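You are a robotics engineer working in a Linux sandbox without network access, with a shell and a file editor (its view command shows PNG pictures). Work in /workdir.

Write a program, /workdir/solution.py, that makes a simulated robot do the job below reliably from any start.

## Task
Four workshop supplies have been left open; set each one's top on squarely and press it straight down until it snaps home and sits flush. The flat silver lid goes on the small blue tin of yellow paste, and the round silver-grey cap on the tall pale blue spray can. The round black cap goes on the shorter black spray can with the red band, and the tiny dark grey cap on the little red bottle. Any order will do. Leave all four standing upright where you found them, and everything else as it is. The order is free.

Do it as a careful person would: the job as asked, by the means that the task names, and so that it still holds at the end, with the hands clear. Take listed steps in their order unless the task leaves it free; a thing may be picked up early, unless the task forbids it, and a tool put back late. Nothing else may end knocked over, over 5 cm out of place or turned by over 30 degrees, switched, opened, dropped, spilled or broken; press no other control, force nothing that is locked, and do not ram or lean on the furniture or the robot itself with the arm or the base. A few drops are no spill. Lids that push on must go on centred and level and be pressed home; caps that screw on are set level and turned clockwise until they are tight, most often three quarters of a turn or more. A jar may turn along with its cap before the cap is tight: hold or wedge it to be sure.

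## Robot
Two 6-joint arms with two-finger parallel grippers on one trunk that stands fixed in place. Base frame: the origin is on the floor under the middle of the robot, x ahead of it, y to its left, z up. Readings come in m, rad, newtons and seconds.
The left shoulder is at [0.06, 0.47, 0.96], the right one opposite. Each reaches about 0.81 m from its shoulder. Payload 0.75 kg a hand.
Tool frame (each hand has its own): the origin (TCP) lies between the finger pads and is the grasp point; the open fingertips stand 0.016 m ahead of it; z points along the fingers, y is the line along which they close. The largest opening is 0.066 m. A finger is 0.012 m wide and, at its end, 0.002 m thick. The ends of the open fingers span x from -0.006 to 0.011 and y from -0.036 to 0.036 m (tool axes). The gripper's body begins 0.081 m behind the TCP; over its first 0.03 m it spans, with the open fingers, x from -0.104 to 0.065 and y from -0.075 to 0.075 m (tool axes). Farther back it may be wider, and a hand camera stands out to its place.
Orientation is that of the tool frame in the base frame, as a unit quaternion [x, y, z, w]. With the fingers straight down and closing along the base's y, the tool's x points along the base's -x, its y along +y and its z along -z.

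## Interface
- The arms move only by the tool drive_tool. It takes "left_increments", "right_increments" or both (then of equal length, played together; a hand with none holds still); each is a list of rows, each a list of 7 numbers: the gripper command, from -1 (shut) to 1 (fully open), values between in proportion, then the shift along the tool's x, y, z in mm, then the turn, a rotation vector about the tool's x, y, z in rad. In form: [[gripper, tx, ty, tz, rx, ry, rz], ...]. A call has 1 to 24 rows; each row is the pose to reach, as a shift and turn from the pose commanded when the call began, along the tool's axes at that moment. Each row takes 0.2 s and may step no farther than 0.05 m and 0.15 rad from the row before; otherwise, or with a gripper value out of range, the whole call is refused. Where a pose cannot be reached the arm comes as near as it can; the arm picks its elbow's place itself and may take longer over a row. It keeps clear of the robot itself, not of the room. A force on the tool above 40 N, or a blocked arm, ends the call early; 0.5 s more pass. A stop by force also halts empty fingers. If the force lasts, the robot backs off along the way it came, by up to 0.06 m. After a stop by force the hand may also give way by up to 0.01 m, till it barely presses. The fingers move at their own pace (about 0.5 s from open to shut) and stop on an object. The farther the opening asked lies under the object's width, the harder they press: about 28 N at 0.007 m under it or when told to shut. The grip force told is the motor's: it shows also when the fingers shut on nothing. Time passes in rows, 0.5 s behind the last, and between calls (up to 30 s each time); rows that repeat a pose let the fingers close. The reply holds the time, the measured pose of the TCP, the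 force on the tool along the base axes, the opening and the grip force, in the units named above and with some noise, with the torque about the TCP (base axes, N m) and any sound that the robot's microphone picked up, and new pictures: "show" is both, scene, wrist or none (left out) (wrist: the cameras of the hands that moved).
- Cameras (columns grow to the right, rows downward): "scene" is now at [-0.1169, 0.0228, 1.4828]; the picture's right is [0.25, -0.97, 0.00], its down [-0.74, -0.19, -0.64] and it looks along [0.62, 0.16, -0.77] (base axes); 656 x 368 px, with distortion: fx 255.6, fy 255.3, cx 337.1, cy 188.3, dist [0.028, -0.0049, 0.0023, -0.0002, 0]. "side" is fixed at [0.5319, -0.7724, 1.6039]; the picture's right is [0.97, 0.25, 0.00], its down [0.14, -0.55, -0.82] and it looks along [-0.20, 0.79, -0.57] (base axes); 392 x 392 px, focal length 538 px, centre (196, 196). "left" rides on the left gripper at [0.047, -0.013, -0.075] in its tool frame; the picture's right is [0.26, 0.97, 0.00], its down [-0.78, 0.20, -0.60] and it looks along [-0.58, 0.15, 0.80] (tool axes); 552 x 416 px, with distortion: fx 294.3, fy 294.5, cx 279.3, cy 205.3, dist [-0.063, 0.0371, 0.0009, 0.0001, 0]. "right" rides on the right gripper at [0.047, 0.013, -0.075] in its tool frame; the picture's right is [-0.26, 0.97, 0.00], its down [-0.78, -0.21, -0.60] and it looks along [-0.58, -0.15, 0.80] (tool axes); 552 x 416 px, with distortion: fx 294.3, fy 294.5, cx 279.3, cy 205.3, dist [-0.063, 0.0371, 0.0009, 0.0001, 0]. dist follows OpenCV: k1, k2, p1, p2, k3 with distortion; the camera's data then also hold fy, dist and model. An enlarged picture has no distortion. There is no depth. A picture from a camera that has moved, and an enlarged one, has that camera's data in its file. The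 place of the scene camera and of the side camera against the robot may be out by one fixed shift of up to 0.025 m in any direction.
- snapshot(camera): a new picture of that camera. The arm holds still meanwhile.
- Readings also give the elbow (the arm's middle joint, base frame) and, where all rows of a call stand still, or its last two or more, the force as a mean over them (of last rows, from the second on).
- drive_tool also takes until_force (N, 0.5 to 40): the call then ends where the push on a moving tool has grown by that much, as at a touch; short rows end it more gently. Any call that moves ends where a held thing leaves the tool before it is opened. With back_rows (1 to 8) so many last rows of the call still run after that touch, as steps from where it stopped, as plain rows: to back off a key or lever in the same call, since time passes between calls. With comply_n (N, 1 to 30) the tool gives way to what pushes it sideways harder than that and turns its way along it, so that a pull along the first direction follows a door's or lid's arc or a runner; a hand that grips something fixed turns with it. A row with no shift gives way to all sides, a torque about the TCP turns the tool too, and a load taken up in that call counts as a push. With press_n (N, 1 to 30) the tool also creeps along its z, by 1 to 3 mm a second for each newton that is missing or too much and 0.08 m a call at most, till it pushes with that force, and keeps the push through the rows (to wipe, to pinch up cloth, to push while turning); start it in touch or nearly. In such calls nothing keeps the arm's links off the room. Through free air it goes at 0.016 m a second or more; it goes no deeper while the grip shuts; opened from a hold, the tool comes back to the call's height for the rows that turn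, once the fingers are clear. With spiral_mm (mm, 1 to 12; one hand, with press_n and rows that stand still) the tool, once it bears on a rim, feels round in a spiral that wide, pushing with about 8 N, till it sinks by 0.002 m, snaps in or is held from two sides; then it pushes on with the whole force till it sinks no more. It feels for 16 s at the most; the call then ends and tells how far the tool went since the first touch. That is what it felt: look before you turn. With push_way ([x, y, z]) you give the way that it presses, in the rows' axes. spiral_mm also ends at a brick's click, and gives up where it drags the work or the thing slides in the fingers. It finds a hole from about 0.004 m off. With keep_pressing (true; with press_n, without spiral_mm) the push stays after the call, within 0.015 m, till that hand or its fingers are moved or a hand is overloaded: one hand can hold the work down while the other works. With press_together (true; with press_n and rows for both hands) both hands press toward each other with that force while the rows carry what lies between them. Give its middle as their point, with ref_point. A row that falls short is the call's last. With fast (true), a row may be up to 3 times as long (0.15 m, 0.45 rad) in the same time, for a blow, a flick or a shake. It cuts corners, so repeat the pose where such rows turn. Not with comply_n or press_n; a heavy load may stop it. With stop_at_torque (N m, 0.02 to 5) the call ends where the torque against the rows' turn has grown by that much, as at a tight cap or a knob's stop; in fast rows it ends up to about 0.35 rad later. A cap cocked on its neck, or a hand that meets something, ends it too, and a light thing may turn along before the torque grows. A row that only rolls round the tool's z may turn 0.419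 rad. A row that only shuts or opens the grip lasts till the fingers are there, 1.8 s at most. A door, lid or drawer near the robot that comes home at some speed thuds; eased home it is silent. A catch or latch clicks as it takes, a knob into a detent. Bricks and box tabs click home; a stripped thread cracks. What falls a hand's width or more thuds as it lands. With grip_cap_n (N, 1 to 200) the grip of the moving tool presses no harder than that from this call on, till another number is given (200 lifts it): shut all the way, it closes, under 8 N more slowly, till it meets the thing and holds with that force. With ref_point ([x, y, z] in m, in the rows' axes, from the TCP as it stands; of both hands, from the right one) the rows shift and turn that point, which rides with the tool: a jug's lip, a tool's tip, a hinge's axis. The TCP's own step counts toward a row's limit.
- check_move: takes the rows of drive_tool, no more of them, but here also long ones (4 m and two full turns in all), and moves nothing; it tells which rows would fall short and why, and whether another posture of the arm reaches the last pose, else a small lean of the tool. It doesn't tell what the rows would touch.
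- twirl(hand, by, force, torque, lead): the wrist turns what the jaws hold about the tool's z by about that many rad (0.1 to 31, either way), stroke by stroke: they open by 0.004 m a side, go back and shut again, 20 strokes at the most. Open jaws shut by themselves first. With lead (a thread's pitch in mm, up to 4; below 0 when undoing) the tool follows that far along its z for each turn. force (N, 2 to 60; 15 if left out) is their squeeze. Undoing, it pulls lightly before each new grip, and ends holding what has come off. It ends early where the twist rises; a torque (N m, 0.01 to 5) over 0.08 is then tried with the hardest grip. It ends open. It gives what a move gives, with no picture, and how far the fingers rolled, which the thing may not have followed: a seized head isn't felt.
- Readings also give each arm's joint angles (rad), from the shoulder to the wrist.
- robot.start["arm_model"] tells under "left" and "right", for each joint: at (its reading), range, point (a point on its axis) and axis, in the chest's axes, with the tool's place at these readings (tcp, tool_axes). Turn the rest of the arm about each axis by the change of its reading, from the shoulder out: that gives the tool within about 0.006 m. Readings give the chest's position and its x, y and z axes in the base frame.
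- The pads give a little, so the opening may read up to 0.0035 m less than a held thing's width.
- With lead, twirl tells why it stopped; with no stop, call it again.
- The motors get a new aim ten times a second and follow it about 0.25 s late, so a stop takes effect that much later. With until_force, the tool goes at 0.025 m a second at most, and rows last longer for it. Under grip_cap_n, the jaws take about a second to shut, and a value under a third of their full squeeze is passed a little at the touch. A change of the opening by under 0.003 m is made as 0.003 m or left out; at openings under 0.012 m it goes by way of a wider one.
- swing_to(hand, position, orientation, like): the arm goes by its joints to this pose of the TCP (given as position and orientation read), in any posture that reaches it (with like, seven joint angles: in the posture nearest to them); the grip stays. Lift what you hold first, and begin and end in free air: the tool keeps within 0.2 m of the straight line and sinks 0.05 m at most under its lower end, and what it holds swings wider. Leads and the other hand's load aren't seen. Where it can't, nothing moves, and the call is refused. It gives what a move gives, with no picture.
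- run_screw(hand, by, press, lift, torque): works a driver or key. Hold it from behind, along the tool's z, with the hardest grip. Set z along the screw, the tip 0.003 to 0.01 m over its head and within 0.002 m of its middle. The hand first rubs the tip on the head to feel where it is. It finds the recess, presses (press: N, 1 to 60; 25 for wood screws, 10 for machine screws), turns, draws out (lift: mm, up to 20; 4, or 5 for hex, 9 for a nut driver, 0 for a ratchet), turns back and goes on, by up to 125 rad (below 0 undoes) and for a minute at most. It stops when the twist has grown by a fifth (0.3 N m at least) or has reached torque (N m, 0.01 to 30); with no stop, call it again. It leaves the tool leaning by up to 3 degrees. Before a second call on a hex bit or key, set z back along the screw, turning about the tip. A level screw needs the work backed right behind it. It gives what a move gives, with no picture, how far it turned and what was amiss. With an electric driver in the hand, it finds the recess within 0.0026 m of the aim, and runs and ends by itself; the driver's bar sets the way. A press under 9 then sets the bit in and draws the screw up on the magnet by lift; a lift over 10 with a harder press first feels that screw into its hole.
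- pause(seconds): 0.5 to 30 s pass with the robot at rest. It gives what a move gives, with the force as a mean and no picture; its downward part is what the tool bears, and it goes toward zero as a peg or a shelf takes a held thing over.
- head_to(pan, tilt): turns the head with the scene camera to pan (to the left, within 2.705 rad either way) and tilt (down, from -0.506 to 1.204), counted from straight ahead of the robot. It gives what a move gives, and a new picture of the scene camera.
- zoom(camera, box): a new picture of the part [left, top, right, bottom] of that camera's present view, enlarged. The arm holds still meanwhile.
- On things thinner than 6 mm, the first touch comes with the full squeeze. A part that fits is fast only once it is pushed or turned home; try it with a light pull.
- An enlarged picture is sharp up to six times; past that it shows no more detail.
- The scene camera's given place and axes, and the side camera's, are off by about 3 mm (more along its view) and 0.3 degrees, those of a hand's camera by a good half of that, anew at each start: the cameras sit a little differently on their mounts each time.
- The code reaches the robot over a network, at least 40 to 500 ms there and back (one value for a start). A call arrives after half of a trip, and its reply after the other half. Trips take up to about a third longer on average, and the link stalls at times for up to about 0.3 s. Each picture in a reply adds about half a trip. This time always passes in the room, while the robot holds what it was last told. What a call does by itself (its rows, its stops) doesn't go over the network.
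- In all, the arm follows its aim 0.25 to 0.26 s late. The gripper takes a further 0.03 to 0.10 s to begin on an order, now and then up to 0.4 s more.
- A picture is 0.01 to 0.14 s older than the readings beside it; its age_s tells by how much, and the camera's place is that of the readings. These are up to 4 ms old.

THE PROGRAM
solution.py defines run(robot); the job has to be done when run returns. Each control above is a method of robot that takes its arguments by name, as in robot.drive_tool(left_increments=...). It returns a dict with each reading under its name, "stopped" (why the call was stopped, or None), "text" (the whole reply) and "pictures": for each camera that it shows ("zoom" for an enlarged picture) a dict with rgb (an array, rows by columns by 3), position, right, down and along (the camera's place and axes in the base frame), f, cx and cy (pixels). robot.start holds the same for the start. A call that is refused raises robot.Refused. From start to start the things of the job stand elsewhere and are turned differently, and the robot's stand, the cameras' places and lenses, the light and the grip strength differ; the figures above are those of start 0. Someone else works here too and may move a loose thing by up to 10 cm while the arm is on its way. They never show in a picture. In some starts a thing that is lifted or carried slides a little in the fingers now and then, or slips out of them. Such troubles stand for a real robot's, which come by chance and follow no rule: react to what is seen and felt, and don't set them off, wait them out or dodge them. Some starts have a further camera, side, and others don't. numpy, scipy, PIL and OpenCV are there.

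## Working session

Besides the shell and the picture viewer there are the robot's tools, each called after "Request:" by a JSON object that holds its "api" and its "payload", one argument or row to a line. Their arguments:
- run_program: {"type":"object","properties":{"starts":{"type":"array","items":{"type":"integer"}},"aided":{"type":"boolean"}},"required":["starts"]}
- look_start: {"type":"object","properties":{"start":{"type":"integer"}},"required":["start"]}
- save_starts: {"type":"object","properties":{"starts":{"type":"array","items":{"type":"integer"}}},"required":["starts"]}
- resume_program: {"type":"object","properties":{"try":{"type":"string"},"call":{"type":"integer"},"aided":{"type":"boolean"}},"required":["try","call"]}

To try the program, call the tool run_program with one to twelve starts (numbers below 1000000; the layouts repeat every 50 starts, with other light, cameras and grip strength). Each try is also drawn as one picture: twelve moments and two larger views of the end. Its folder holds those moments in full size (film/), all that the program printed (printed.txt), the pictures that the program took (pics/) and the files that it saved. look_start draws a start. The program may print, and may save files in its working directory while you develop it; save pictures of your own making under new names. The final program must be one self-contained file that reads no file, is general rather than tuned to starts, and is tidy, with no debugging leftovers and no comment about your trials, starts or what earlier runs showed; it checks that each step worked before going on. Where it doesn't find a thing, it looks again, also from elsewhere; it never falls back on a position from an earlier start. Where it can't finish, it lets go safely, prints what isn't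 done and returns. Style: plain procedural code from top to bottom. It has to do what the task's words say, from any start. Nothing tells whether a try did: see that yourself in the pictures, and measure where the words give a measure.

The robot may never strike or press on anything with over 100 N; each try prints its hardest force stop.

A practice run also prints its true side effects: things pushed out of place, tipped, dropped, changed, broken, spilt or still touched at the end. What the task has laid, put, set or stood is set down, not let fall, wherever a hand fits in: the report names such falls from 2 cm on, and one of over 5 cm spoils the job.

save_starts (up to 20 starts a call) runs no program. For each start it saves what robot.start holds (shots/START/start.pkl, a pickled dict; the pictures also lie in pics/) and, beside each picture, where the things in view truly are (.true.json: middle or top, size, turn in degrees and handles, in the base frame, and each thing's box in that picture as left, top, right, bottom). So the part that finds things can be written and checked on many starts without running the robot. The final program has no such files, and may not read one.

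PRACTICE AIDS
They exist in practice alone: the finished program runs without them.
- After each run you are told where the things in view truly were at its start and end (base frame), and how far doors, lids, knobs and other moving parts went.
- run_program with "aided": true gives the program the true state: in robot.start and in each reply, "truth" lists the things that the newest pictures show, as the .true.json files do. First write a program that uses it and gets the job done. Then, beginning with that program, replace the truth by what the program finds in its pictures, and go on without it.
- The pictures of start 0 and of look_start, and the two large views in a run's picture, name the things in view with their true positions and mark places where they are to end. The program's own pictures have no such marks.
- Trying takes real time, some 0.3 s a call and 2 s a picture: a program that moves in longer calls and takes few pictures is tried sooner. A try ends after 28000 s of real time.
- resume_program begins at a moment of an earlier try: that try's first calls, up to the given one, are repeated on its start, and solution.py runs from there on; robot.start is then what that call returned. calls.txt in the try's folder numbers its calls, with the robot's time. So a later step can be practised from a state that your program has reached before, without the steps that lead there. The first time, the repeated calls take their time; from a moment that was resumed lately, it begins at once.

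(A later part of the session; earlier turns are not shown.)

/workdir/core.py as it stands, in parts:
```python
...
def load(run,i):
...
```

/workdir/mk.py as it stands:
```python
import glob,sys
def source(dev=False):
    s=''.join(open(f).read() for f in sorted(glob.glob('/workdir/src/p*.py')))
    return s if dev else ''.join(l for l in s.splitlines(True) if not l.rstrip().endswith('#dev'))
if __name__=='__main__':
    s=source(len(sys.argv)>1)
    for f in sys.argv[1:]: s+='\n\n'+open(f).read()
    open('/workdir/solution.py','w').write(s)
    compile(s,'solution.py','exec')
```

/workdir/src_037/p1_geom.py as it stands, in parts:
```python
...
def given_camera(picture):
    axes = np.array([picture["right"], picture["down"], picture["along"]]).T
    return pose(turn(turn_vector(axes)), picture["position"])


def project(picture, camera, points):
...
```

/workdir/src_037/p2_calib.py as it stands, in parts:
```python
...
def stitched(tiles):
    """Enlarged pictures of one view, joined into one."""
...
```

Request:
{"api": "run_program", "payload": {
  "starts": [320,305]
}}

```text
start 320: the program ran to its end; ended at 646 s after 507 calls; force stops 0; side effects: none; picture: runs/037_start320/film.png
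truly, at the start (base frame, m): flux tin middle [0.694, -0.187, 0.908], turned -121.0 degrees; zinc spray can middle [0.623, -0.016, 0.988], turned -136.0 degrees; glue activator can middle [0.664, 0.155, 0.972], turned 84.0 degrees; threadlock bottle middle [0.474, 0.306, 0.925], turned 175.0 degrees; glue activator can cap middle [0.5, 0.129, 0.919], turned -90.0 degrees; zinc spray can cap middle [0.5, 0.009, 0.919], turned -90.0 degrees; threadlock cap middle [0.5, 0.239, 0.907], turned -90.0 degrees; zinc spray can button middle [0.623, -0.016, 1.086], slid to -0.0 (shut 0.0, open 0.003); glue activator can button middle [0.664, 0.155, 1.053], slid to -0.0 (shut 0.0, open 0.003); flux tin lid middle [0.5, -0.111, 0.902], turned -90.0 degrees
truly, at the end (base frame, m): flux tin middle [0.693, -0.187, 0.908], turned -120.0 degrees; zinc spray can middle [0.624, -0.016, 0.988], turned -136.0 degrees; glue activator can middle [0.665, 0.154, 0.972], turned 84.0 degrees; threadlock bottle middle [0.474, 0.306, 0.925], turned 174.0 degrees; threadlock cap middle [0.474, 0.306, 0.947], turned -74.0 degrees
truly, parts that move: zinc spray can button slides from 0 (shut) to 3 (open) mm: -0 at the start, -0 to -0 on the way, -0 at the end; glue activator can button slides from 0 (shut) to 3 (open) mm: -0 at the start, -0 to -0 on the way, -0 at the end; kitchen scale tare button slides from 0 (shut) to 2 (open) mm: -0 at the start, -0 to -0 on the way, -0 at the end; top side bench drawer slides from 0 (shut) to 420 (open) mm: 0 at the start, 0 to 0 on the way, 0 at the end; middle side bench drawer slides from 0 (shut) to 420 (open) mm: 0 at the start, 0 to 0 on the way, 0 at the end
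The lid is fast on the tin.
The tiny cap is fast on the bottle.
The black cap is fast on the black can.
The silver cap is fast on the blue can.

start 305: the program ran to its end; ended at 677 s after 533 calls; force stops 0; side effects: none; picture: runs/037_start305/film.png
truly, at the start (base frame, m): flux tin middle [0.481, -0.118, 0.908], turned -48.0 degrees; zinc spray can middle [0.468, -0.015, 0.988], turned -107.0 degrees; glue activator can middle [0.511, 0.131, 0.972], turned 31.0 degrees; threadlock bottle middle [0.5, 0.294, 0.925], turned -15.0 degrees; glue activator can cap middle [0.4, 0.235, 0.919], turned -90.0 degrees; glue activator can button middle [0.511, 0.131, 1.053], slid to -0.0 (shut 0.0, open 0.003); threadlock cap middle [0.4, 0.345, 0.907], turned -90.0 degrees; zinc spray can cap middle [0.4, 0.115, 0.919], turned -90.0 degrees; zinc spray can button middle [0.468, -0.015, 1.086], slid to -0.0 (shut 0.0, open 0.003); flux tin lid middle [0.4, -0.005, 0.902], turned -90.0 degrees; aluminium block middle [0.66, -0.39, 0.915], turned -90.0 degrees
truly, at the end (base frame, m): flux tin middle [0.482, -0.118, 0.908], turned -48.0 degrees; zinc spray can middle [0.468, -0.015, 0.988], turned -107.0 degrees; glue activator can middle [0.511, 0.13, 0.972], turned 32.0 degrees; threadlock bottle middle [0.5, 0.294, 0.925], turned -15.0 degrees; threadlock cap middle [0.5, 0.294, 0.947], turned -97.0 degrees; glue activator can cap middle [0.511, 0.13, 1.058], turned -95.0 degrees; glue activator can button middle [0.511, 0.13, 1.053], slid to -0.0 (shut 0.0, open 0.003)
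truly, parts that move: glue activator can button slides from 0 (shut) to 3 (open) mm: -0 at the start, -0 to -0 on the way, -0 at the end; zinc spray can button slides from 0 (shut) to 3 (open) mm: -0 at the start, -0 to -0 on the way, -0 at the end; desk fan vanes turns from 0 (shut) to 180 (open) degrees: 0 at the start, 0 to 0 on the way, 0 at the end; desk fan speed dial turns from 0 (shut) to 120 (open) degrees: 0 at the start, 0 to 0 on the way, 0 at the end; kitchen scale tare button slides from 0 (shut) to 2 (open) mm: -0 at the start, -0 to -0 on the way, -0 at the end; top side bench drawer slides from 0 (shut) to 420 (open) mm: -0 at the start, -0 to -0 on the way, -0 at the end; middle side bench drawer slides from 0 (shut) to 420 (open) mm: 0 at the start, 0 to 0 on the way, 0 at the end
The lid is fast on the tin.
The tiny cap is fast on the bottle.
The black cap is fast on the black can.
The silver cap is fast on the blue can.
```

View /workdir/runs/037_start320/film.png

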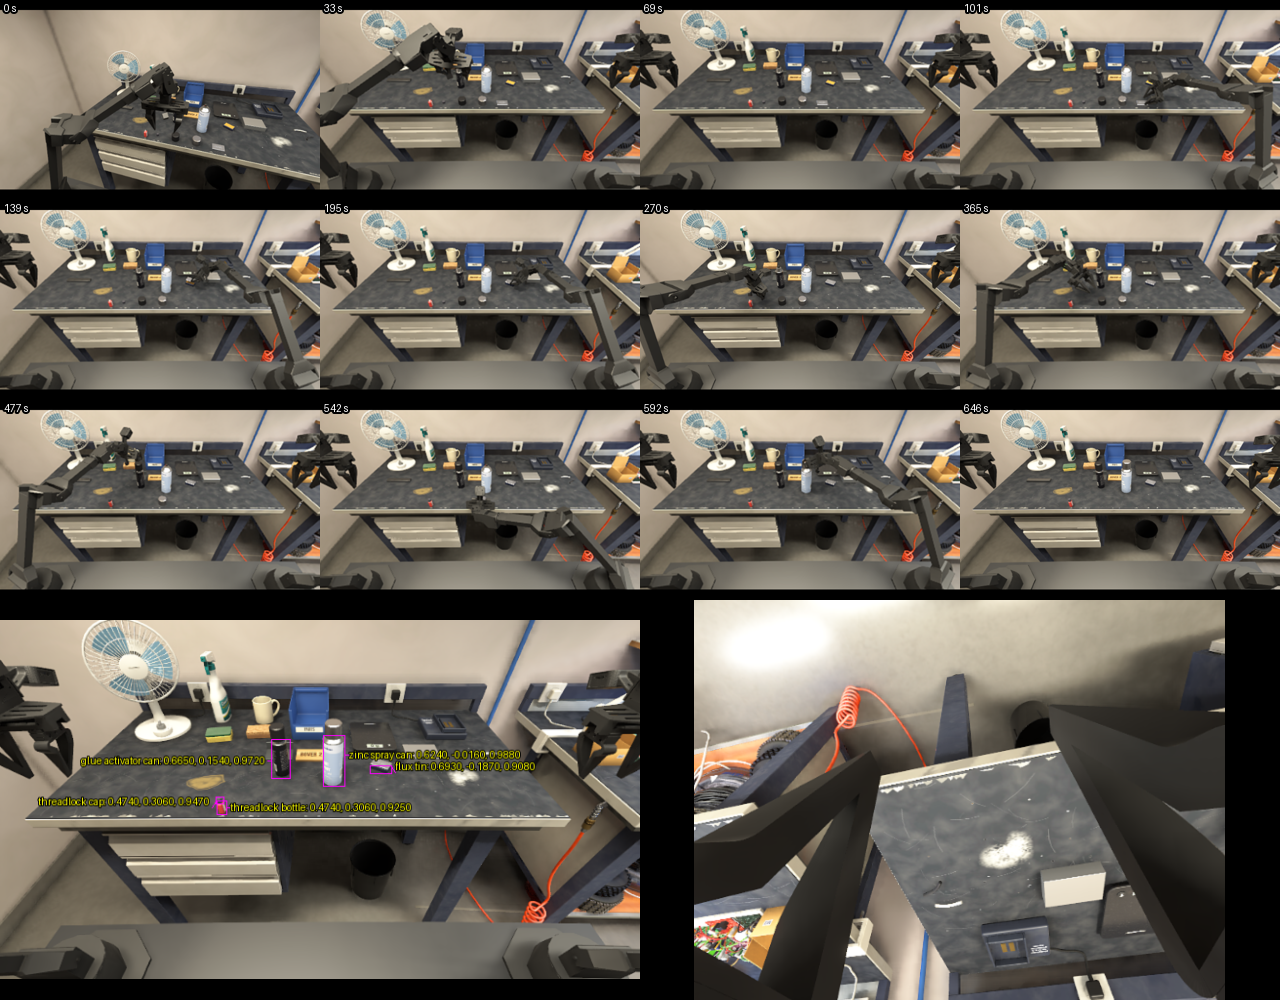

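```bash
cd /workdir && ls runs/037_start320 runs/037_start320/film; ls runs/037_start320/pics | tail -12; ls runs/037_start320/pics | wc -l; tail -5 runs/037_start320/calls.txt | cut -c1-200; grep -c snap runs/037_start320/calls.txt
```

```text
runs/037_start320:
calls.txt
film
film.png
pics
printed.txt
solution.py

runs/037_start320/film:
00_0s.png
01_33s.png
02_69s.png
03_101s.png
04_139s.png
05_195s.png
06_270s.png
07_365s.png
08_477s.png
09_542s.png
10_592s.png
11_646s.png
544_zoom.json
544_zoom.png
545_zoom.json
545_zoom.png
546_zoom.json
546_zoom.png
547_zoom.json
547_zoom.png
548_zoom.json
548_zoom.png
549_zoom.json
549_zoom.png
384
503 644.7 s zoom
504 644.9 s zoom
505 645.1 s zoom
506 645.3 s zoom
507 645.5 s zoom
0
```

Request:
{"api": "run_program", "payload": {
  "starts": [30,31,32,33,34,35,36,37,38,39]
}}

```text
start 30: the program ran to its end; ended at 767 s after 553 calls; force stops 0; side effects: none; picture: runs/038_start30/film.png
truly, at the start (base frame, m): flux tin middle [0.407, -0.261, 0.908], turned -16.0 degrees; zinc spray can middle [0.563, -0.129, 0.988], turned -174.0 degrees; glue activator can middle [0.512, 0.175, 0.972], turned 4.0 degrees; threadlock bottle middle [0.399, 0.158, 0.925], turned 32.0 degrees; glue activator can button middle [0.512, 0.175, 1.053], slid to -0.0 (shut 0.0, open 0.003); glue activator can cap middle [0.4, 0.089, 0.919], turned -90.0 degrees; zinc spray can cap middle [0.4, -0.031, 0.919], turned -90.0 degrees; flux tin lid middle [0.4, -0.151, 0.902], turned -90.0 degrees; zinc spray can button middle [0.563, -0.129, 1.086], slid to -0.0 (shut 0.0, open 0.003); threadlock cap middle [0.4, 0.199, 0.907], turned -90.0 degrees
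truly, at the end (base frame, m): flux tin middle [0.406, -0.26, 0.908], turned -16.0 degrees; zinc spray can middle [0.563, -0.129, 0.988], turned -174.0 degrees; glue activator can middle [0.513, 0.175, 0.972], turned 3.0 degrees; threadlock bottle middle [0.4, 0.158, 0.925], turned 32.0 degrees; flux tin lid middle [0.406, -0.26, 0.92], turned 163.0 degrees; glue activator can cap middle [0.513, 0.175, 1.058], turned -164.0 degrees; glue activator can button middle [0.513, 0.175, 1.053], slid to -0.0 (shut 0.0, open 0.003); threadlock cap middle [0.4, 0.158, 0.947], turned -50.0 degrees
truly, parts that move: glue activator can button slides from 0 (shut) to 3 (open) mm: -0 at the start, -0 to -0 on the way, -0 at the end; zinc spray can button slides from 0 (shut) to 3 (open) mm: -0 at the start, -0 to -0 on the way, -0 at the end; desk fan vanes turns from 0 (shut) to 180 (open) degrees: 0 at the start, 0 to 0 on the way, 0 at the end; desk fan speed dial turns from 0 (shut) to 120 (open) degrees: 0 at the start, 0 to 0 on the way, 0 at the end; kitchen scale tare button slides from 0 (shut) to 2 (open) mm: -0 at the start, -0 to -0 on the way, -0 at the end; top side bench drawer slides from 0 (shut) to 420 (open) mm: -0 at the start, -0 to -0 on the way, -0 at the end; middle side bench drawer slides from 0 (shut) to 420 (open) mm: 0 at the start, 0 to 0 on the way, 0 at the end
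Trouble: the right arm was stopped: stopped in row 13 (right hand): the held thing left the tool; the commanded pose is now the measured one
Trouble: the right arm was stopped: stopped in row 14 (right hand): the held thing left the tool; the commanded pose is now the measured one
Trouble: the lid lies off centre
The lid is fast on the tin.
The tiny cap is fast on the bottle.
The black cap is fast on the black can.
The silver cap is fast on the blue can.

start 31: the program ran to its end; ended at 895 s after 513 calls; force stops 0; side effects: none; picture: runs/038_start31/film.png
truly, at the start (base frame, m): flux tin middle [0.42, -0.107, 0.908], turned 95.0 degrees; zinc spray can middle [0.532, 0.122, 0.988], turned 51.0 degrees; glue activator can middle [0.523, 0.327, 0.972], turned -17.0 degrees; threadlock bottle middle [0.587, 0.359, 0.925], turned -82.0 degrees; glue activator can button middle [0.523, 0.327, 1.053], slid to -0.0 (shut 0.0, open 0.003); glue activator can cap middle [0.4, 0.257, 0.919], turned -90.0 degrees; zinc spray can button middle [0.532, 0.122, 1.086], slid to -0.0 (shut 0.0, open 0.003); threadlock cap middle [0.4, 0.367, 0.907], turned -90.0 degrees; zinc spray can cap middle [0.4, 0.137, 0.919], turned -90.0 degrees; flux tin lid middle [0.4, 0.017, 0.902], turned -90.0 degrees; aluminium block middle [0.66, -0.44, 0.915], turned -90.0 degrees
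truly, at the end (base frame, m): flux tin middle [0.42, -0.106, 0.908], turned 95.0 degrees; zinc spray can middle [0.532, 0.122, 0.988], turned 51.0 degrees; glue activator can middle [0.523, 0.319, 0.972], turned -18.0 degrees; threadlock bottle middle [0.589, 0.358, 0.925], turned -83.0 degrees; glue activator can cap middle [0.523, 0.319, 1.058], turned 133.0 degrees; glue activator can button middle [0.523, 0.319, 1.053], slid to -0.0 (shut 0.0, open 0.003); threadlock cap middle [0.589, 0.358, 0.947], turned -59.0 degrees; zinc spray can cap middle [0.532, 0.122, 1.091], turned -170.0 degrees; zinc spray can button middle [0.532, 0.122, 1.086], slid to -0.0 (shut 0.0, open 0.003)
truly, parts that move: glue activator can button slides from 0 (shut) to 3 (open) mm: -0 at the start, -0 to -0 on the way, -0 at the end; zinc spray can button slides from 0 (shut) to 3 (open) mm: -0 at the start, -0 to -0 on the way, -0 at the end; desk fan vanes turns from 0 (shut) to 180 (open) degrees: 0 at the start, 0 to 0 on the way, 0 at the end; desk fan speed dial turns from 0 (shut) to 120 (open) degrees: 0 at the start, 0 to 0 on the way, 0 at the end; kitchen scale tare button slides from 0 (shut) to 2 (open) mm: -0 at the start, -0 to -0 on the way, -0 at the end; top side bench drawer slides from 0 (shut) to 420 (open) mm: -0 at the start, -0 to -0 on the way, -0 at the end; middle side bench drawer slides from 0 (shut) to 420 (open) mm: 0 at the start, 0 to 0 on the way, 0 at the end
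The lid is fast on the tin.
The tiny cap is fast on the bottle.
The black cap is fast on the black can.
The silver cap is fast on the blue can.

start 32: the program ran to its end; ended at 604 s after 451 calls; force stops 0; side effects: none; picture: runs/038_start32/film.png
truly, at the start (base frame, m): flux tin middle [0.487, -0.095, 0.908], turned -87.0 degrees; zinc spray can middle [0.542, 0.018, 0.988], turned 125.0 degrees; glue activator can middle [0.616, 0.147, 0.972], turned 55.0 degrees; threadlock bottle middle [0.377, 0.442, 0.925], turned 70.0 degrees; glue activator can cap middle [0.4, 0.214, 0.919], turned -90.0 degrees; zinc spray can cap middle [0.4, 0.094, 0.919], turned -90.0 degrees; threadlock cap middle [0.4, 0.324, 0.907], turned -90.0 degrees; zinc spray can button middle [0.542, 0.018, 1.086], slid to -0.0 (shut 0.0, open 0.003); glue activator can button middle [0.616, 0.147, 1.053], slid to -0.0 (shut 0.0, open 0.003); flux tin lid middle [0.4, -0.026, 0.902], turned -90.0 degrees; aluminium block middle [0.66, -0.39, 0.915], turned -90.0 degrees
truly, at the end (base frame, m): flux tin middle [0.488, -0.095, 0.908], turned -86.0 degrees; zinc spray can middle [0.542, 0.018, 0.988], turned 125.0 degrees; glue activator can middle [0.617, 0.147, 0.972], turned 55.0 degrees; threadlock bottle middle [0.378, 0.441, 0.925], turned 69.0 degrees; threadlock cap middle [0.378, 0.441, 0.947], turned -60.0 degrees
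truly, parts that move: zinc spray can button slides from 0 (shut) to 3 (open) mm: -0 at the start, -0 to -0 on the way, -0 at the end; glue activator can button slides from 0 (shut) to 3 (open) mm: -0 at the start, -0 to -0 on the way, -0 at the end; desk fan vanes turns from 0 (shut) to 180 (open) degrees: 0 at the start, 0 to 0 on the way, 0 at the end; desk fan speed dial turns from 0 (shut) to 120 (open) degrees: 0 at the start, 0 to 0 on the way, 0 at the end; kitchen scale tare button slides from 0 (shut) to 2 (open) mm: -0 at the start, -0 to -0 on the way, -0 at the end; top side bench drawer slides from 0 (shut) to 420 (open) mm: -0 at the start, -0 to -0 on the way, -0 at the end; middle side bench drawer slides from 0 (shut) to 420 (open) mm: 0 at the start, 0 to 0 on the way, 0 at the end; spray bottle trigger turns from 0 (shut) to 20 (open) degrees: -0 at the start, -0 to -0 on the way, -0 at the end
The lid is fast on the tin.
The tiny cap is fast on the bottle.
The black cap is fast on the black can.
The silver cap is fast on the blue can.

start 33: the program ran to its end; ended at 741 s after 503 calls; force stops 0; side effects: none; picture: runs/038_start33/film.png
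truly, at the start (base frame, m): flux tin middle [0.513, -0.259, 0.908], turned 37.0 degrees; zinc spray can middle [0.574, -0.031, 0.988], turned -69.0 degrees; glue activator can middle [0.538, 0.061, 0.972], turned -52.0 degrees; threadlock bottle middle [0.473, 0.295, 0.925], turned 86.0 degrees; glue activator can button middle [0.538, 0.061, 1.053], slid to -0.0 (shut 0.0, open 0.003); zinc spray can cap middle [0.446, -0.04, 0.919], turned -90.0 degrees; glue activator can cap middle [0.446, 0.08, 0.919], turned -90.0 degrees; zinc spray can button middle [0.574, -0.031, 1.086], slid to -0.0 (shut 0.0, open 0.003); flux tin lid middle [0.446, -0.16, 0.902], turned -90.0 degrees; threadlock cap middle [0.446, 0.19, 0.907], turned -90.0 degrees
truly, at the end (base frame, m): flux tin middle [0.513, -0.259, 0.908], turned 37.0 degrees; zinc spray can middle [0.575, -0.031, 0.988], turned -69.0 degrees; glue activator can middle [0.537, 0.061, 0.972], turned -53.0 degrees; threadlock bottle middle [0.472, 0.295, 0.925], turned 88.0 degrees; threadlock cap middle [0.472, 0.295, 0.947], turned -80.0 degrees; flux tin lid middle [0.513, -0.259, 0.92], turned -143.0 degrees
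truly, parts that move: glue activator can button slides from 0 (shut) to 3 (open) mm: -0 at the start, -0 to -0 on the way, -0 at the end; zinc spray can button slides from 0 (shut) to 3 (open) mm: -0 at the start, -0 to -0 on the way, -0 at the end; desk fan vanes turns from 0 (shut) to 180 (open) degrees: 0 at the start, 0 to 0 on the way, 0 at the end; desk fan speed dial turns from 0 (shut) to 120 (open) degrees: 0 at the start, 0 to 0 on the way, 0 at the end; kitchen scale tare button slides from 0 (shut) to 2 (open) mm: -0 at the start, -0 to -0 on the way, -0 at the end; top side bench drawer slides from 0 (shut) to 420 (open) mm: -0 at the start, -0 to -0 on the way, -0 at the end; middle side bench drawer slides from 0 (shut) to 420 (open) mm: 0 at the start, 0 to 0 on the way, 0 at the end
The lid is fast on the tin.
The tiny cap is fast on the bottle.
The black cap is fast on the black can.
The silver cap is fast on the blue can.

start 34: the program ran to its end; ended at 760 s after 495 calls; force stops 0; side effects: none; picture: runs/038_start34/film.png
truly, at the start (base frame, m): flux tin middle [0.444, -0.339, 0.908], turned -152.0 degrees; zinc spray can middle [0.544, -0.235, 0.988], turned -163.0 degrees; glue activator can middle [0.658, -0.082, 0.972], turned -68.0 degrees; threadlock bottle middle [0.445, 0.188, 0.925], turned 28.0 degrees; zinc spray can button middle [0.544, -0.235, 1.086], slid to -0.0 (shut 0.0, open 0.003); zinc spray can cap middle [0.45, -0.148, 0.919], turned -90.0 degrees; flux tin lid middle [0.45, -0.268, 0.902], turned -90.0 degrees; glue activator can cap middle [0.45, -0.028, 0.919], turned -90.0 degrees; glue activator can button middle [0.658, -0.082, 1.053], slid to -0.0 (shut 0.0, open 0.003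); threadlock cap middle [0.45, 0.082, 0.907], turned -90.0 degrees
truly, at the end (base frame, m): flux tin middle [0.445, -0.339, 0.908], turned -152.0 degrees; zinc spray can middle [0.544, -0.235, 0.988], turned -163.0 degrees; glue activator can middle [0.658, -0.082, 0.972], turned -67.0 degrees; threadlock bottle middle [0.446, 0.189, 0.925], turned 29.0 degrees; flux tin lid middle [0.445, -0.339, 0.92], turned -152.0 degrees; zinc spray can cap middle [0.544, -0.235, 1.091], turned -101.0 degrees; zinc spray can button middle [0.544, -0.235, 1.086], slid to -0.0 (shut 0.0, open 0.003); threadlock cap middle [0.446, 0.189, 0.947], turned -78.0 degrees
truly, parts that move: zinc spray can button slides from 0 (shut) to 3 (open) mm: -0 at the start, -0 to -0 on the way, -0 at the end; glue activator can button slides from 0 (shut) to 3 (open) mm: -0 at the start, -0 to -0 on the way, -0 at the end; desk fan vanes turns from 0 (shut) to 180 (open) degrees: 0 at the start, 0 to 0 on the way, 0 at the end; desk fan speed dial turns from 0 (shut) to 120 (open) degrees: 0 at the start, 0 to 0 on the way, 0 at the end; kitchen scale tare button slides from 0 (shut) to 2 (open) mm: -0 at the start, -0 to -0 on the way, -0 at the end; top side bench drawer slides from 0 (shut) to 420 (open) mm: -0 at the start, -0 to -0 on the way, -0 at the end; middle side bench drawer slides from 0 (shut) to 420 (open) mm: 0 at the start, 0 to 0 on the way, 0 at the end
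The lid is fast on the tin.
The tiny cap is fast on the bottle.
The black cap is fast on the black can.
The silver cap is fast on the blue can.

start 35: the program ran to its end; ended at 662 s after 467 calls; force stops 0; side effects: none; picture: runs/038_start35/film.png
truly, at the start (base frame, m): flux tin middle [0.498, -0.142, 0.908], turned 21.0 degrees; zinc spray can middle [0.591, 0.004, 0.988], turned -48.0 degrees; glue activator can middle [0.483, -0.04, 0.972], turned -159.0 degrees; threadlock bottle middle [0.575, 0.253, 0.925], turned 38.0 degrees; glue activator can button middle [0.483, -0.04, 1.053], slid to -0.0 (shut 0.0, open 0.003); zinc spray can cap middle [0.4, -0.037, 0.919], turned -90.0 degrees; glue activator can cap middle [0.4, 0.083, 0.919], turned -90.0 degrees; flux tin lid middle [0.4, -0.157, 0.902], turned -90.0 degrees; threadlock cap middle [0.4, 0.193, 0.907], turned -90.0 degrees; zinc spray can button middle [0.591, 0.004, 1.086], slid to -0.0 (shut 0.0, open 0.003)
truly, at the end (base frame, m): flux tin middle [0.499, -0.141, 0.908], turned 21.0 degrees; zinc spray can middle [0.592, 0.004, 0.988], turned -48.0 degrees; glue activator can middle [0.483, -0.04, 0.972], turned -158.0 degrees; threadlock bottle middle [0.575, 0.253, 0.925], turned 39.0 degrees; threadlock cap middle [0.575, 0.253, 0.947], turned 132.0 degrees
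truly, parts that move: glue activator can button slides from 0 (shut) to 3 (open) mm: -0 at the start, -0 to -0 on the way, -0 at the end; zinc spray can button slides from 0 (shut) to 3 (open) mm: -0 at the start, -0 to -0 on the way, -0 at the end; desk fan vanes turns from 0 (shut) to 180 (open) degrees: 0 at the start, 0 to 0 on the way, 0 at the end; desk fan speed dial turns from 0 (shut) to 120 (open) degrees: 0 at the start, 0 to 0 on the way, 0 at the end; kitchen scale tare button slides from 0 (shut) to 2 (open) mm: -0 at the start, -0 to -0 on the way, -0 at the end; top side bench drawer slides from 0 (shut) to 420 (open) mm: -0 at the start, -0 to -0 on the way, -0 at the end; middle side bench drawer slides from 0 (shut) to 420 (open) mm: 0 at the start, 0 to 0 on the way, 0 at the end; spray bottle trigger turns from 0 (shut) to 20 (open) degrees: -0 at the start, -0 to -0 on the way, -0 at the end
The lid is fast on the tin.
The tiny cap is fast on the bottle.
The black cap is fast on the black can.
The silver cap is fast on the blue can.

start 36: the program ran to its end; ended at 730 s after 459 calls; force stops 0; side effects: none; picture: runs/038_start36/film.png
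truly, at the start (base frame, m): flux tin middle [0.514, -0.334, 0.908], turned -55.0 degrees; zinc spray can middle [0.508, -0.207, 0.988], turned 69.0 degrees; glue activator can middle [0.613, -0.159, 0.972], turned -179.0 degrees; threadlock bottle middle [0.453, 0.098, 0.925], turned 92.0 degrees; zinc spray can button middle [0.508, -0.207, 1.086], slid to -0.0 (shut 0.0, open 0.003); zinc spray can cap middle [0.4, -0.194, 0.919], turned -90.0 degrees; glue activator can cap middle [0.4, -0.074, 0.919], turned -90.0 degrees; flux tin lid middle [0.4, -0.314, 0.902], turned -90.0 degrees; glue activator can button middle [0.613, -0.159, 1.053], slid to -0.0 (shut 0.0, open 0.003); threadlock cap middle [0.4, 0.036, 0.907], turned -90.0 degrees
truly, at the end (base frame, m): flux tin middle [0.515, -0.333, 0.908], turned -57.0 degrees; zinc spray can middle [0.508, -0.207, 0.988], turned 69.0 degrees; glue activator can middle [0.614, -0.157, 0.972], turned -179.0 degrees; threadlock bottle middle [0.453, 0.099, 0.925], turned 92.0 degrees; zinc spray can cap middle [0.508, -0.207, 1.091], turned -99.0 degrees; flux tin lid middle [0.515, -0.333, 0.92], turned 124.0 degrees
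truly, parts that move: zinc spray can button slides from 0 (shut) to 3 (open) mm: -0 at the start, -0 to -0 on the way, -0 at the end; glue activator can button slides from 0 (shut) to 3 (open) mm: -0 at the start, -0 to -0 on the way, -0 at the end; desk fan vanes turns from 0 (shut) to 180 (open) degrees: 0 at the start, 0 to 0 on the way, 0 at the end; desk fan speed dial turns from 0 (shut) to 120 (open) degrees: 0 at the start, 0 to 0 on the way, 0 at the end; kitchen scale tare button slides from 0 (shut) to 2 (open) mm: -0 at the start, -0 to -0 on the way, -0 at the end; top side bench drawer slides from 0 (shut) to 420 (open) mm: -0 at the start, -0 to -0 on the way, -0 at the end; middle side bench drawer slides from 0 (shut) to 420 (open) mm: 0 at the start, 0 to 0 on the way, 0 at the end
The lid is fast on the tin.
The tiny cap is fast on the bottle.
The black cap is fast on the black can.
The silver cap is fast on the blue can.

start 37: the program ran to its end; ended at 518 s after 395 calls; force stops 0; side effects: none; picture: runs/038_start37/film.png
truly, at the start (base frame, m): flux tin middle [0.489, -0.113, 0.908], turned -152.0 degrees; zinc spray can middle [0.495, 0.187, 0.988], turned 157.0 degrees; glue activator can middle [0.599, 0.323, 0.972], turned 122.0 degrees; threadlock bottle middle [0.568, 0.397, 0.925], turned -54.0 degrees; zinc spray can button middle [0.495, 0.187, 1.086], slid to -0.0 (shut 0.0, open 0.003); glue activator can cap middle [0.4, 0.268, 0.919], turned -90.0 degrees; threadlock cap middle [0.4, 0.378, 0.907], turned -90.0 degrees; zinc spray can cap middle [0.4, 0.148, 0.919], turned -90.0 degrees; glue activator can button middle [0.599, 0.323, 1.053], slid to -0.0 (shut 0.0, open 0.003); flux tin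 lid middle [0.4, 0.028, 0.902], turned -90.0 degrees; aluminium block middle [0.66, -0.39, 0.915], turned -90.0 degrees
truly, at the end (base frame, m): flux tin middle [0.489, -0.114, 0.908], turned -154.0 degrees; zinc spray can middle [0.495, 0.187, 0.988], turned 156.0 degrees; glue activator can middle [0.599, 0.323, 0.972], turned 122.0 degrees; threadlock bottle middle [0.569, 0.397, 0.925], turned -55.0 degrees; zinc spray can cap middle [0.495, 0.187, 1.091], turned -80.0 degrees; zinc spray can button middle [0.495, 0.187, 1.086], slid to -0.0 (shut 0.0, open 0.003); glue activator can cap middle [0.599, 0.323, 1.058], turned -75.0 degrees; glue activator can button middle [0.599, 0.323, 1.053], slid to -0.0 (shut 0.0, open 0.003); threadlock cap middle [0.569, 0.397, 0.947], turned -99.0 degrees
truly, parts that move: zinc spray can button slides from 0 (shut) to 3 (open) mm: -0 at the start, -0 to -0 on the way, -0 at the end; glue activator can button slides from 0 (shut) to 3 (open) mm: -0 at the start, -0 to -0 on the way, -0 at the end; desk fan vanes turns from 0 (shut) to 180 (open) degrees: 0 at the start, 0 to 0 on the way, 0 at the end; desk fan speed dial turns from 0 (shut) to 120 (open) degrees: 0 at the start, 0 to 0 on the way, 0 at the end; kitchen scale tare button slides from 0 (shut) to 2 (open) mm: -0 at the start, -0 to -0 on the way, -0 at the end; top side bench drawer slides from 0 (shut) to 420 (open) mm: -0 at the start, -0 to -0 on the way, -0 at the end; middle side bench drawer slides from 0 (shut) to 420 (open) mm: 0 at the start, 0 to 0 on the way, 0 at the end; spray bottle trigger turns from 0 (shut) to 20 (open) degrees: -0 at the start, -0 to -0 on the way, -0 at the end
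The lid is fast on the tin.
The tiny cap is fast on the bottle.
The black cap is fast on the black can.
The silver cap is fast on the blue can.

start 38: the program ran to its end; ended at 787 s after 482 calls; force stops 0; side effects: none; picture: runs/038_start38/film.png
truly, at the start (base frame, m): flux tin middle [0.488, -0.054, 0.908], turned 173.0 degrees; zinc spray can middle [0.516, 0.032, 0.988], turned 100.0 degrees; glue activator can middle [0.591, 0.129, 0.972], turned 68.0 degrees; threadlock bottle middle [0.564, 0.264, 0.925], turned 100.0 degrees; glue activator can cap middle [0.4, 0.168, 0.919], turned -90.0 degrees; zinc spray can button middle [0.516, 0.032, 1.086], slid to -0.0 (shut 0.0, open 0.003); threadlock cap middle [0.4, 0.278, 0.907], turned -90.0 degrees; zinc spray can cap middle [0.4, 0.048, 0.919], turned -90.0 degrees; glue activator can button middle [0.591, 0.129, 1.053], slid to -0.0 (shut 0.0, open 0.003); flux tin lid middle [0.4, -0.072, 0.902], turned -90.0 degrees; aluminium block middle [0.66, -0.44, 0.915], turned -90.0 degrees
truly, at the end (base frame, m): flux tin middle [0.489, -0.054, 0.908], turned 173.0 degrees; zinc spray can middle [0.516, 0.032, 0.988], turned 100.0 degrees; glue activator can middle [0.591, 0.129, 0.972], turned 68.0 degrees; threadlock bottle middle [0.563, 0.263, 0.925], turned 100.0 degrees; threadlock cap middle [0.563, 0.263, 0.947], turned -89.0 degrees
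truly, parts that move: zinc spray can button slides from 0 (shut) to 3 (open) mm: -0 at the start, -0 to -0 on the way, -0 at the end; glue activator can button slides from 0 (shut) to 3 (open) mm: -0 at the start, -0 to -0 on the way, -0 at the end; desk fan vanes turns from 0 (shut) to 180 (open) degrees: 0 at the start, 0 to 0 on the way, 0 at the end; desk fan speed dial turns from 0 (shut) to 120 (open) degrees: 0 at the start, 0 to 0 on the way, 0 at the end; kitchen scale tare button slides from 0 (shut) to 2 (open) mm: -0 at the start, -0 to -0 on the way, -0 at the end; top side bench drawer slides from 0 (shut) to 420 (open) mm: -0 at the start, -0 to -0 on the way, -0 at the end; middle side bench drawer slides from 0 (shut) to 420 (open) mm: 0 at the start, 0 to 0 on the way, 0 at the end; spray bottle trigger turns from 0 (shut) to 20 (open) degrees: -0 at the start, -0 to -0 on the way, -0 at the end
The lid is fast on the tin.
The tiny cap is fast on the bottle.
The black cap is fast on the black can.
The silver cap is fast on the blue can.

start 39: the program ran to its end; ended at 626 s after 430 calls; force stops 0; side effects: none; picture: runs/038_start39/film.png
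truly, at the start (base frame, m): flux tin middle [0.425, -0.101, 0.908], turned 107.0 degrees; zinc spray can middle [0.631, 0.135, 0.988], turned 19.0 degrees; glue activator can middle [0.549, 0.305, 0.972], turned 180.0 degrees; threadlock bottle middle [0.491, 0.286, 0.925], turned -24.0 degrees; glue activator can button middle [0.549, 0.305, 1.053], slid to -0.0 (shut 0.0, open 0.003); glue activator can cap middle [0.45, 0.209, 0.919], turned -90.0 degrees; threadlock cap middle [0.45, 0.319, 0.907], turned -90.0 degrees; zinc spray can cap middle [0.45, 0.089, 0.919], turned -90.0 degrees; zinc spray can button middle [0.631, 0.135, 1.086], slid to -0.0 (shut 0.0, open 0.003); flux tin lid middle [0.45, -0.031, 0.902], turned -90.0 degrees
truly, at the end (base frame, m): flux tin middle [0.425, -0.101, 0.908], turned 107.0 degrees; zinc spray can middle [0.632, 0.134, 0.988], turned 19.0 degrees; glue activator can middle [0.549, 0.305, 0.972], turned 180.0 degrees; threadlock bottle middle [0.49, 0.284, 0.925], turned -24.0 degrees; glue activator can cap middle [0.549, 0.305, 1.058], turned -75.0 degrees; glue activator can button middle [0.549, 0.305, 1.053], slid to -0.0 (shut 0.0, open 0.003); threadlock cap middle [0.49, 0.284, 0.947], turned -41.0 degrees
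truly, parts that move: glue activator can button slides from 0 (shut) to 3 (open) mm: -0 at the start, -0 to -0 on the way, -0 at the end; zinc spray can button slides from 0 (shut) to 3 (open) mm: -0 at the start, -0 to -0 on the way, -0 at the end; kitchen scale tare button slides from 0 (shut) to 2 (open) mm: -0 at the start, -0 to -0 on the way, -0 at the end; top side bench drawer slides from 0 (shut) to 420 (open) mm: -0 at the start, -0 to -0 on the way, -0 at the end; middle side bench drawer slides from 0 (shut) to 420 (open) mm: 0 at the start, 0 to 0 on the way, 0 at the end; spray bottle trigger turns from 0 (shut) to 20 (open) degrees: -0 at the start, -0 to -0 on the way, -0 at the end; desk fan speed dial turns from 0 (shut) to 120 (open) degrees: 0 at the start, 0 to 0 on the way, 0 at the end
The lid is fast on the tin.
The tiny cap is fast on the bottle.
The black cap is fast on the black can.
The silver cap is fast on the blue can.
```

```bash
cd /workdir && cat > endv.py <<'EOF'
import sys,os
from core import *
B={30:[(.406,-.26),(.4,.158),(.513,.175),(.563,-.129)],31:[(.42,-.106),(.589,.358),(.523,.319),(.532,.122)],32:[(.488,-.095),(.378,.441),(.617,.147),(.542,.018)],
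33:[(.513,-.259),(.472,.295),(.537,.061),(.575,-.031)],34:[(.445,-.339),(.446,.189),(.658,-.082),(.544,-.235)],35:[(.499,-.141),(.575,.253),(.483,-.04),(.592,.004)],
36:[(.515,-.333),(.453,.099),(.614,-.157),(.508,-.207)],37:[(.489,-.114),(.569,.397),(.599,.323),(.495,.187)],38:[(.489,-.054),(.563,.263),(.591,.129),(.516,.032)],39:[(.425,-.101),(.49,.284),(.549,.305),(.632,.134)]}
rows=[]
for s in B:
    fs=sorted(glob.glob('runs/038_start%d/pics/*_zoom.png'%s),key=lambda f:int(os.path.basename(f).split('_')[0]))[-8:]
    tiles=[]
    for f in fs:
        j=json.load(open(f[:-3]+'json')); j=j.get('camera',j) if isinstance(j.get('camera'),dict) else j
        tiles.append(dict(j,rgb=cv2.imread(f)))
    p=stitched(tiles); cam=given_camera(p); col=[]
    for (x,y),z in zip(B[s],(.915,.935,1.045,1.078)):
        u,v=project(p,cam,np.array([x,y,z])); h=int(.062*p['f']/norm(cam[:3,3]-(x,y,z)))
        c=cv2.resize(cv2.getRectSubPix(p['rgb'],(2*h,2*h),(float(u),float(v))),(310,310),interpolation=cv2.INTER_CUBIC)
        c=(255*(c/255.)**.75).astype(np.uint8); cv2.putText(c,str(s),(4,20),0,.7,(0,255,255),2); col.append(c)
    rows.append(np.vstack(col))
cv2.imwrite('v/a.png',np.hstack(rows[:5])); cv2.imwrite('v/b.png',np.hstack(rows[5:]))
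EOF
python endv.py; cat runs/038_start30/pics/$(ls runs/038_start30/pics | grep zoom.json | tail -1) | head -c 600
```

```text
{"position": [-0.1058, 0.0, 1.495], "right": [0.0002, -1.0, 0.0], "down": [-0.6811, -0.0002, -0.7322], "along": [0.7322, 0.0002, -0.6811], "f": 1422.0, "cx": -604.2, "cy": 419.1, "age_s": 0.034}
```

View /workdir/v/a.png

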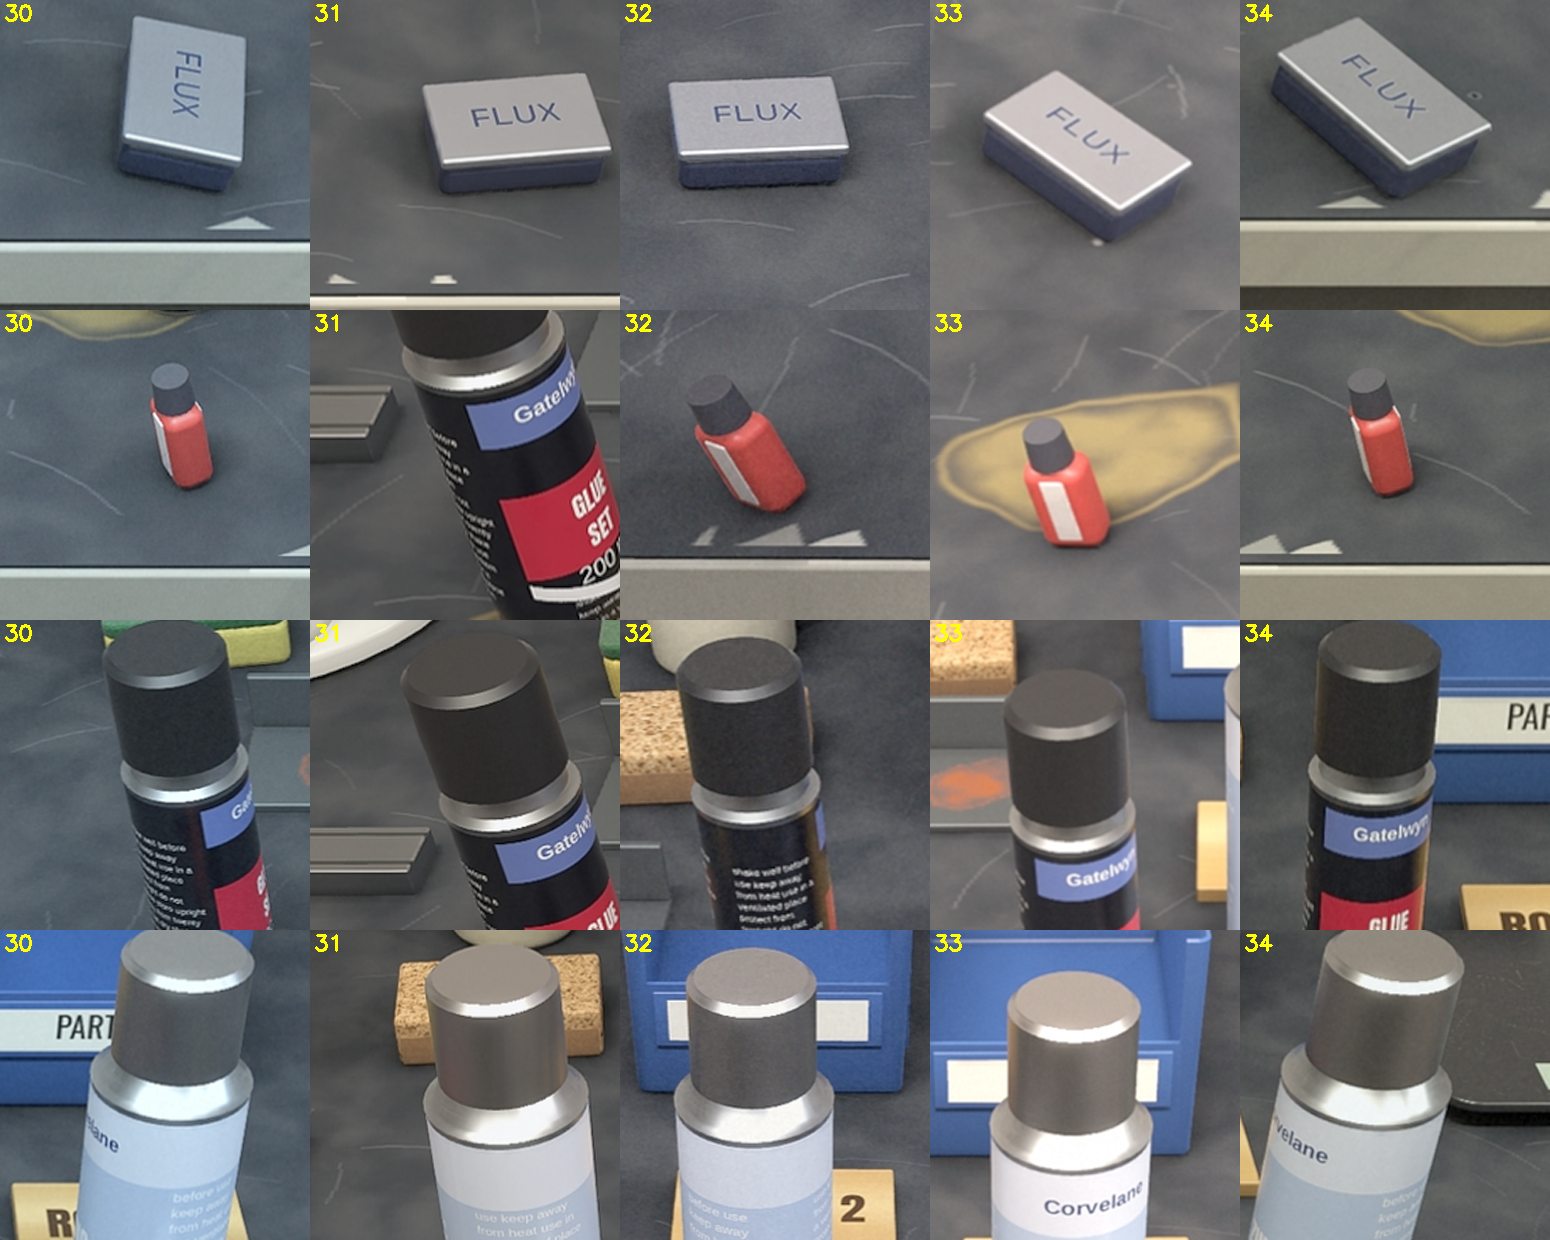

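View /workdir/v/b.png

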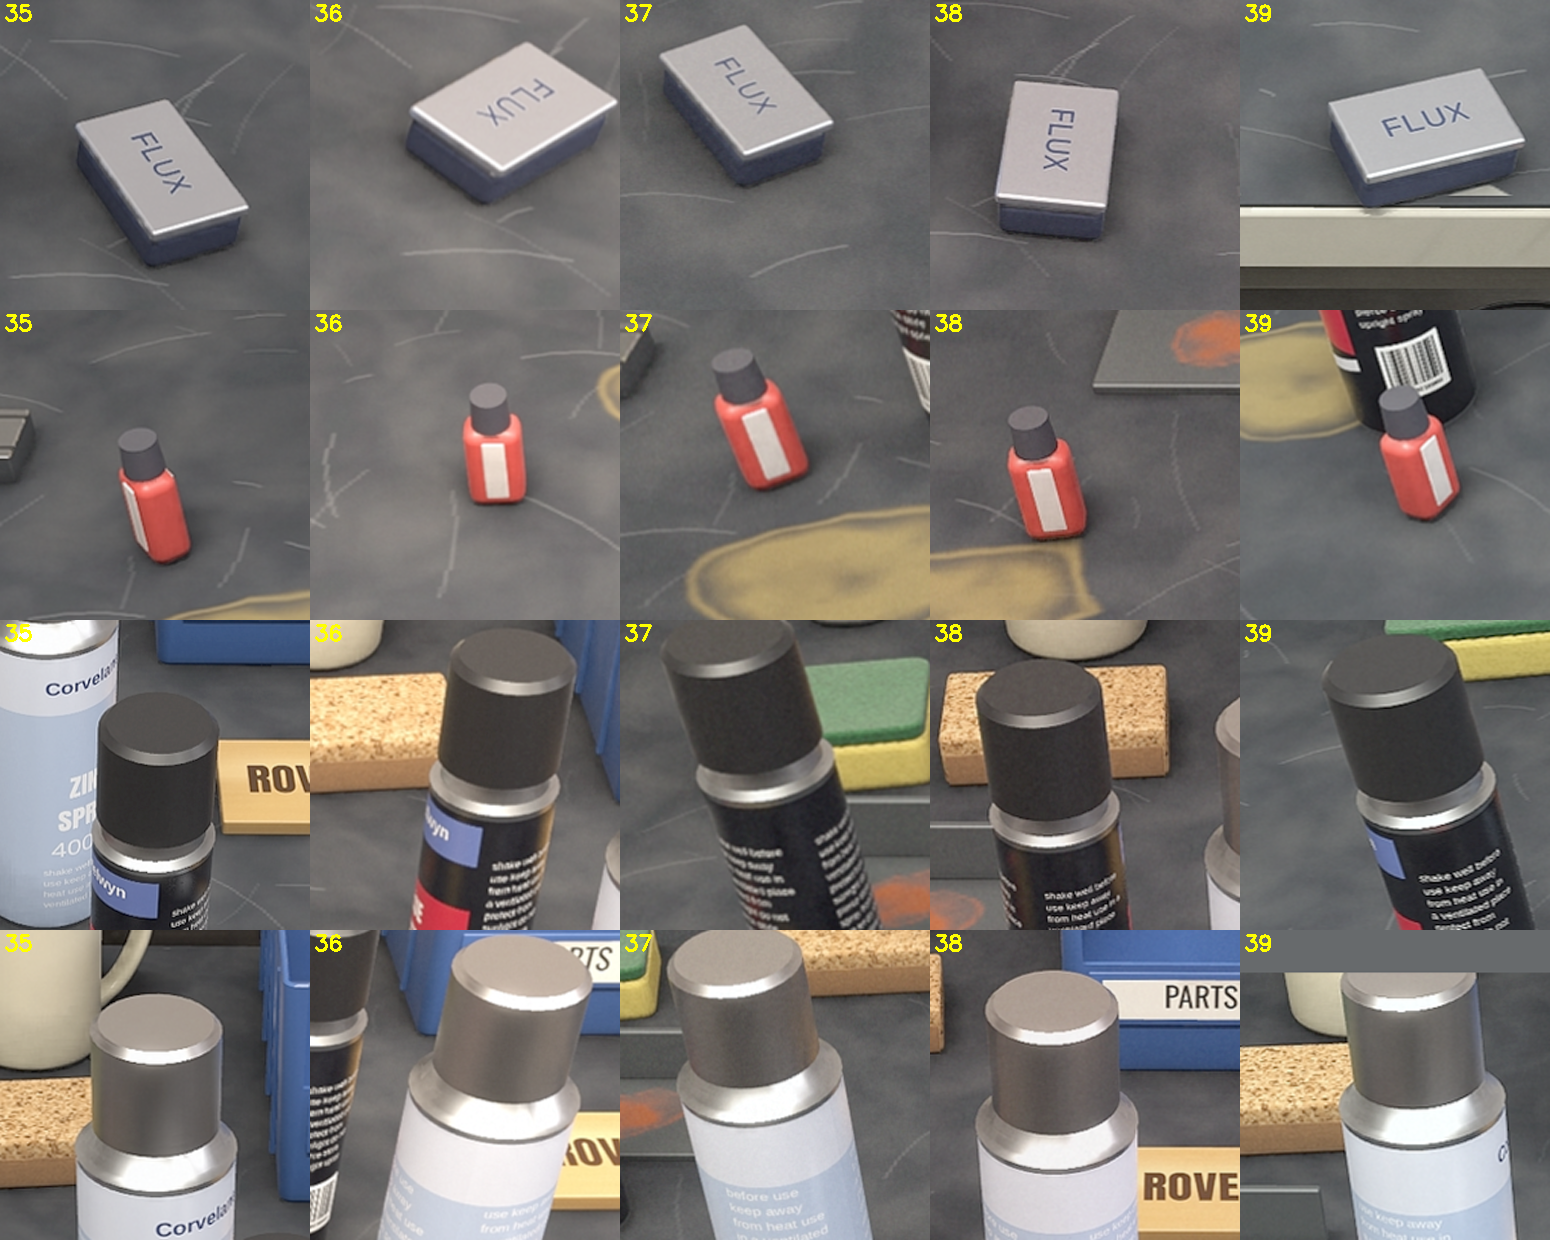

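```bash
cd /workdir && cat > t66.py <<'EOF'
import sys,os
from core import *
d='runs/038_start31/pics/'
fs=sorted(glob.glob(d+'*.png'),key=lambda f:int(os.path.basename(f).split('_')[0]))
names=[os.path.basename(f)[:-4] for f in fs]
ims=[]
for k,n in enumerate(names):
    if n.endswith('scene') and k+8<len(names) and all(m.endswith('zoom') for m in names[k+1:k+9]):
        tiles=[dict(json.load(open(f[:-3]+'json')),rgb=cv2.imread(f)) for f in fs[k+1:k+9]]
        p=stitched(tiles); u,v=project(p,given_camera(p),np.array([.523,.327,.97]))
        c=cv2.getRectSubPix(p['rgb'],(300,420),(float(u),float(v))); cv2.line(c,(150,0),(150,420),(0,255,0)); cv2.putText(c,n,(4,20),0,.7,(0,255,255),2); ims.append(c)
while len(ims)%5: ims.append(ims[0]*0)
cv2.imwrite('v/a.png',np.vstack([np.hstack(ims[i:i+5]) for i in range(0,len(ims),5)]))
print(' '.join(n for n in names if not n.endswith('zoom')))
EOF
python t66.py
```

```text
000_scene 000_left 000_right 000_side 004_scene 015_left 018_left 021_left 025_left 028_left 032_right 035_right 038_right 041_right 044_right 047_scene 059_left 066_left 078_right 091_right 104_right 112_right 115_right 117_scene 129_right 143_right 158_right 189_scene 200_left 206_left 216_left 223_left 233_left 243_left 246_left 248_scene 259_left 270_left 276_left 287_left 315_scene 327_left 333_left 343_left 353_left 356_left 358_scene 370_left 382_left 393_left 401_left 424_scene 435_left 444_left 455_left 465_left 468_left 470_scene 482_left 484_scene 504_left 514_left 527_left 552_scene
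```

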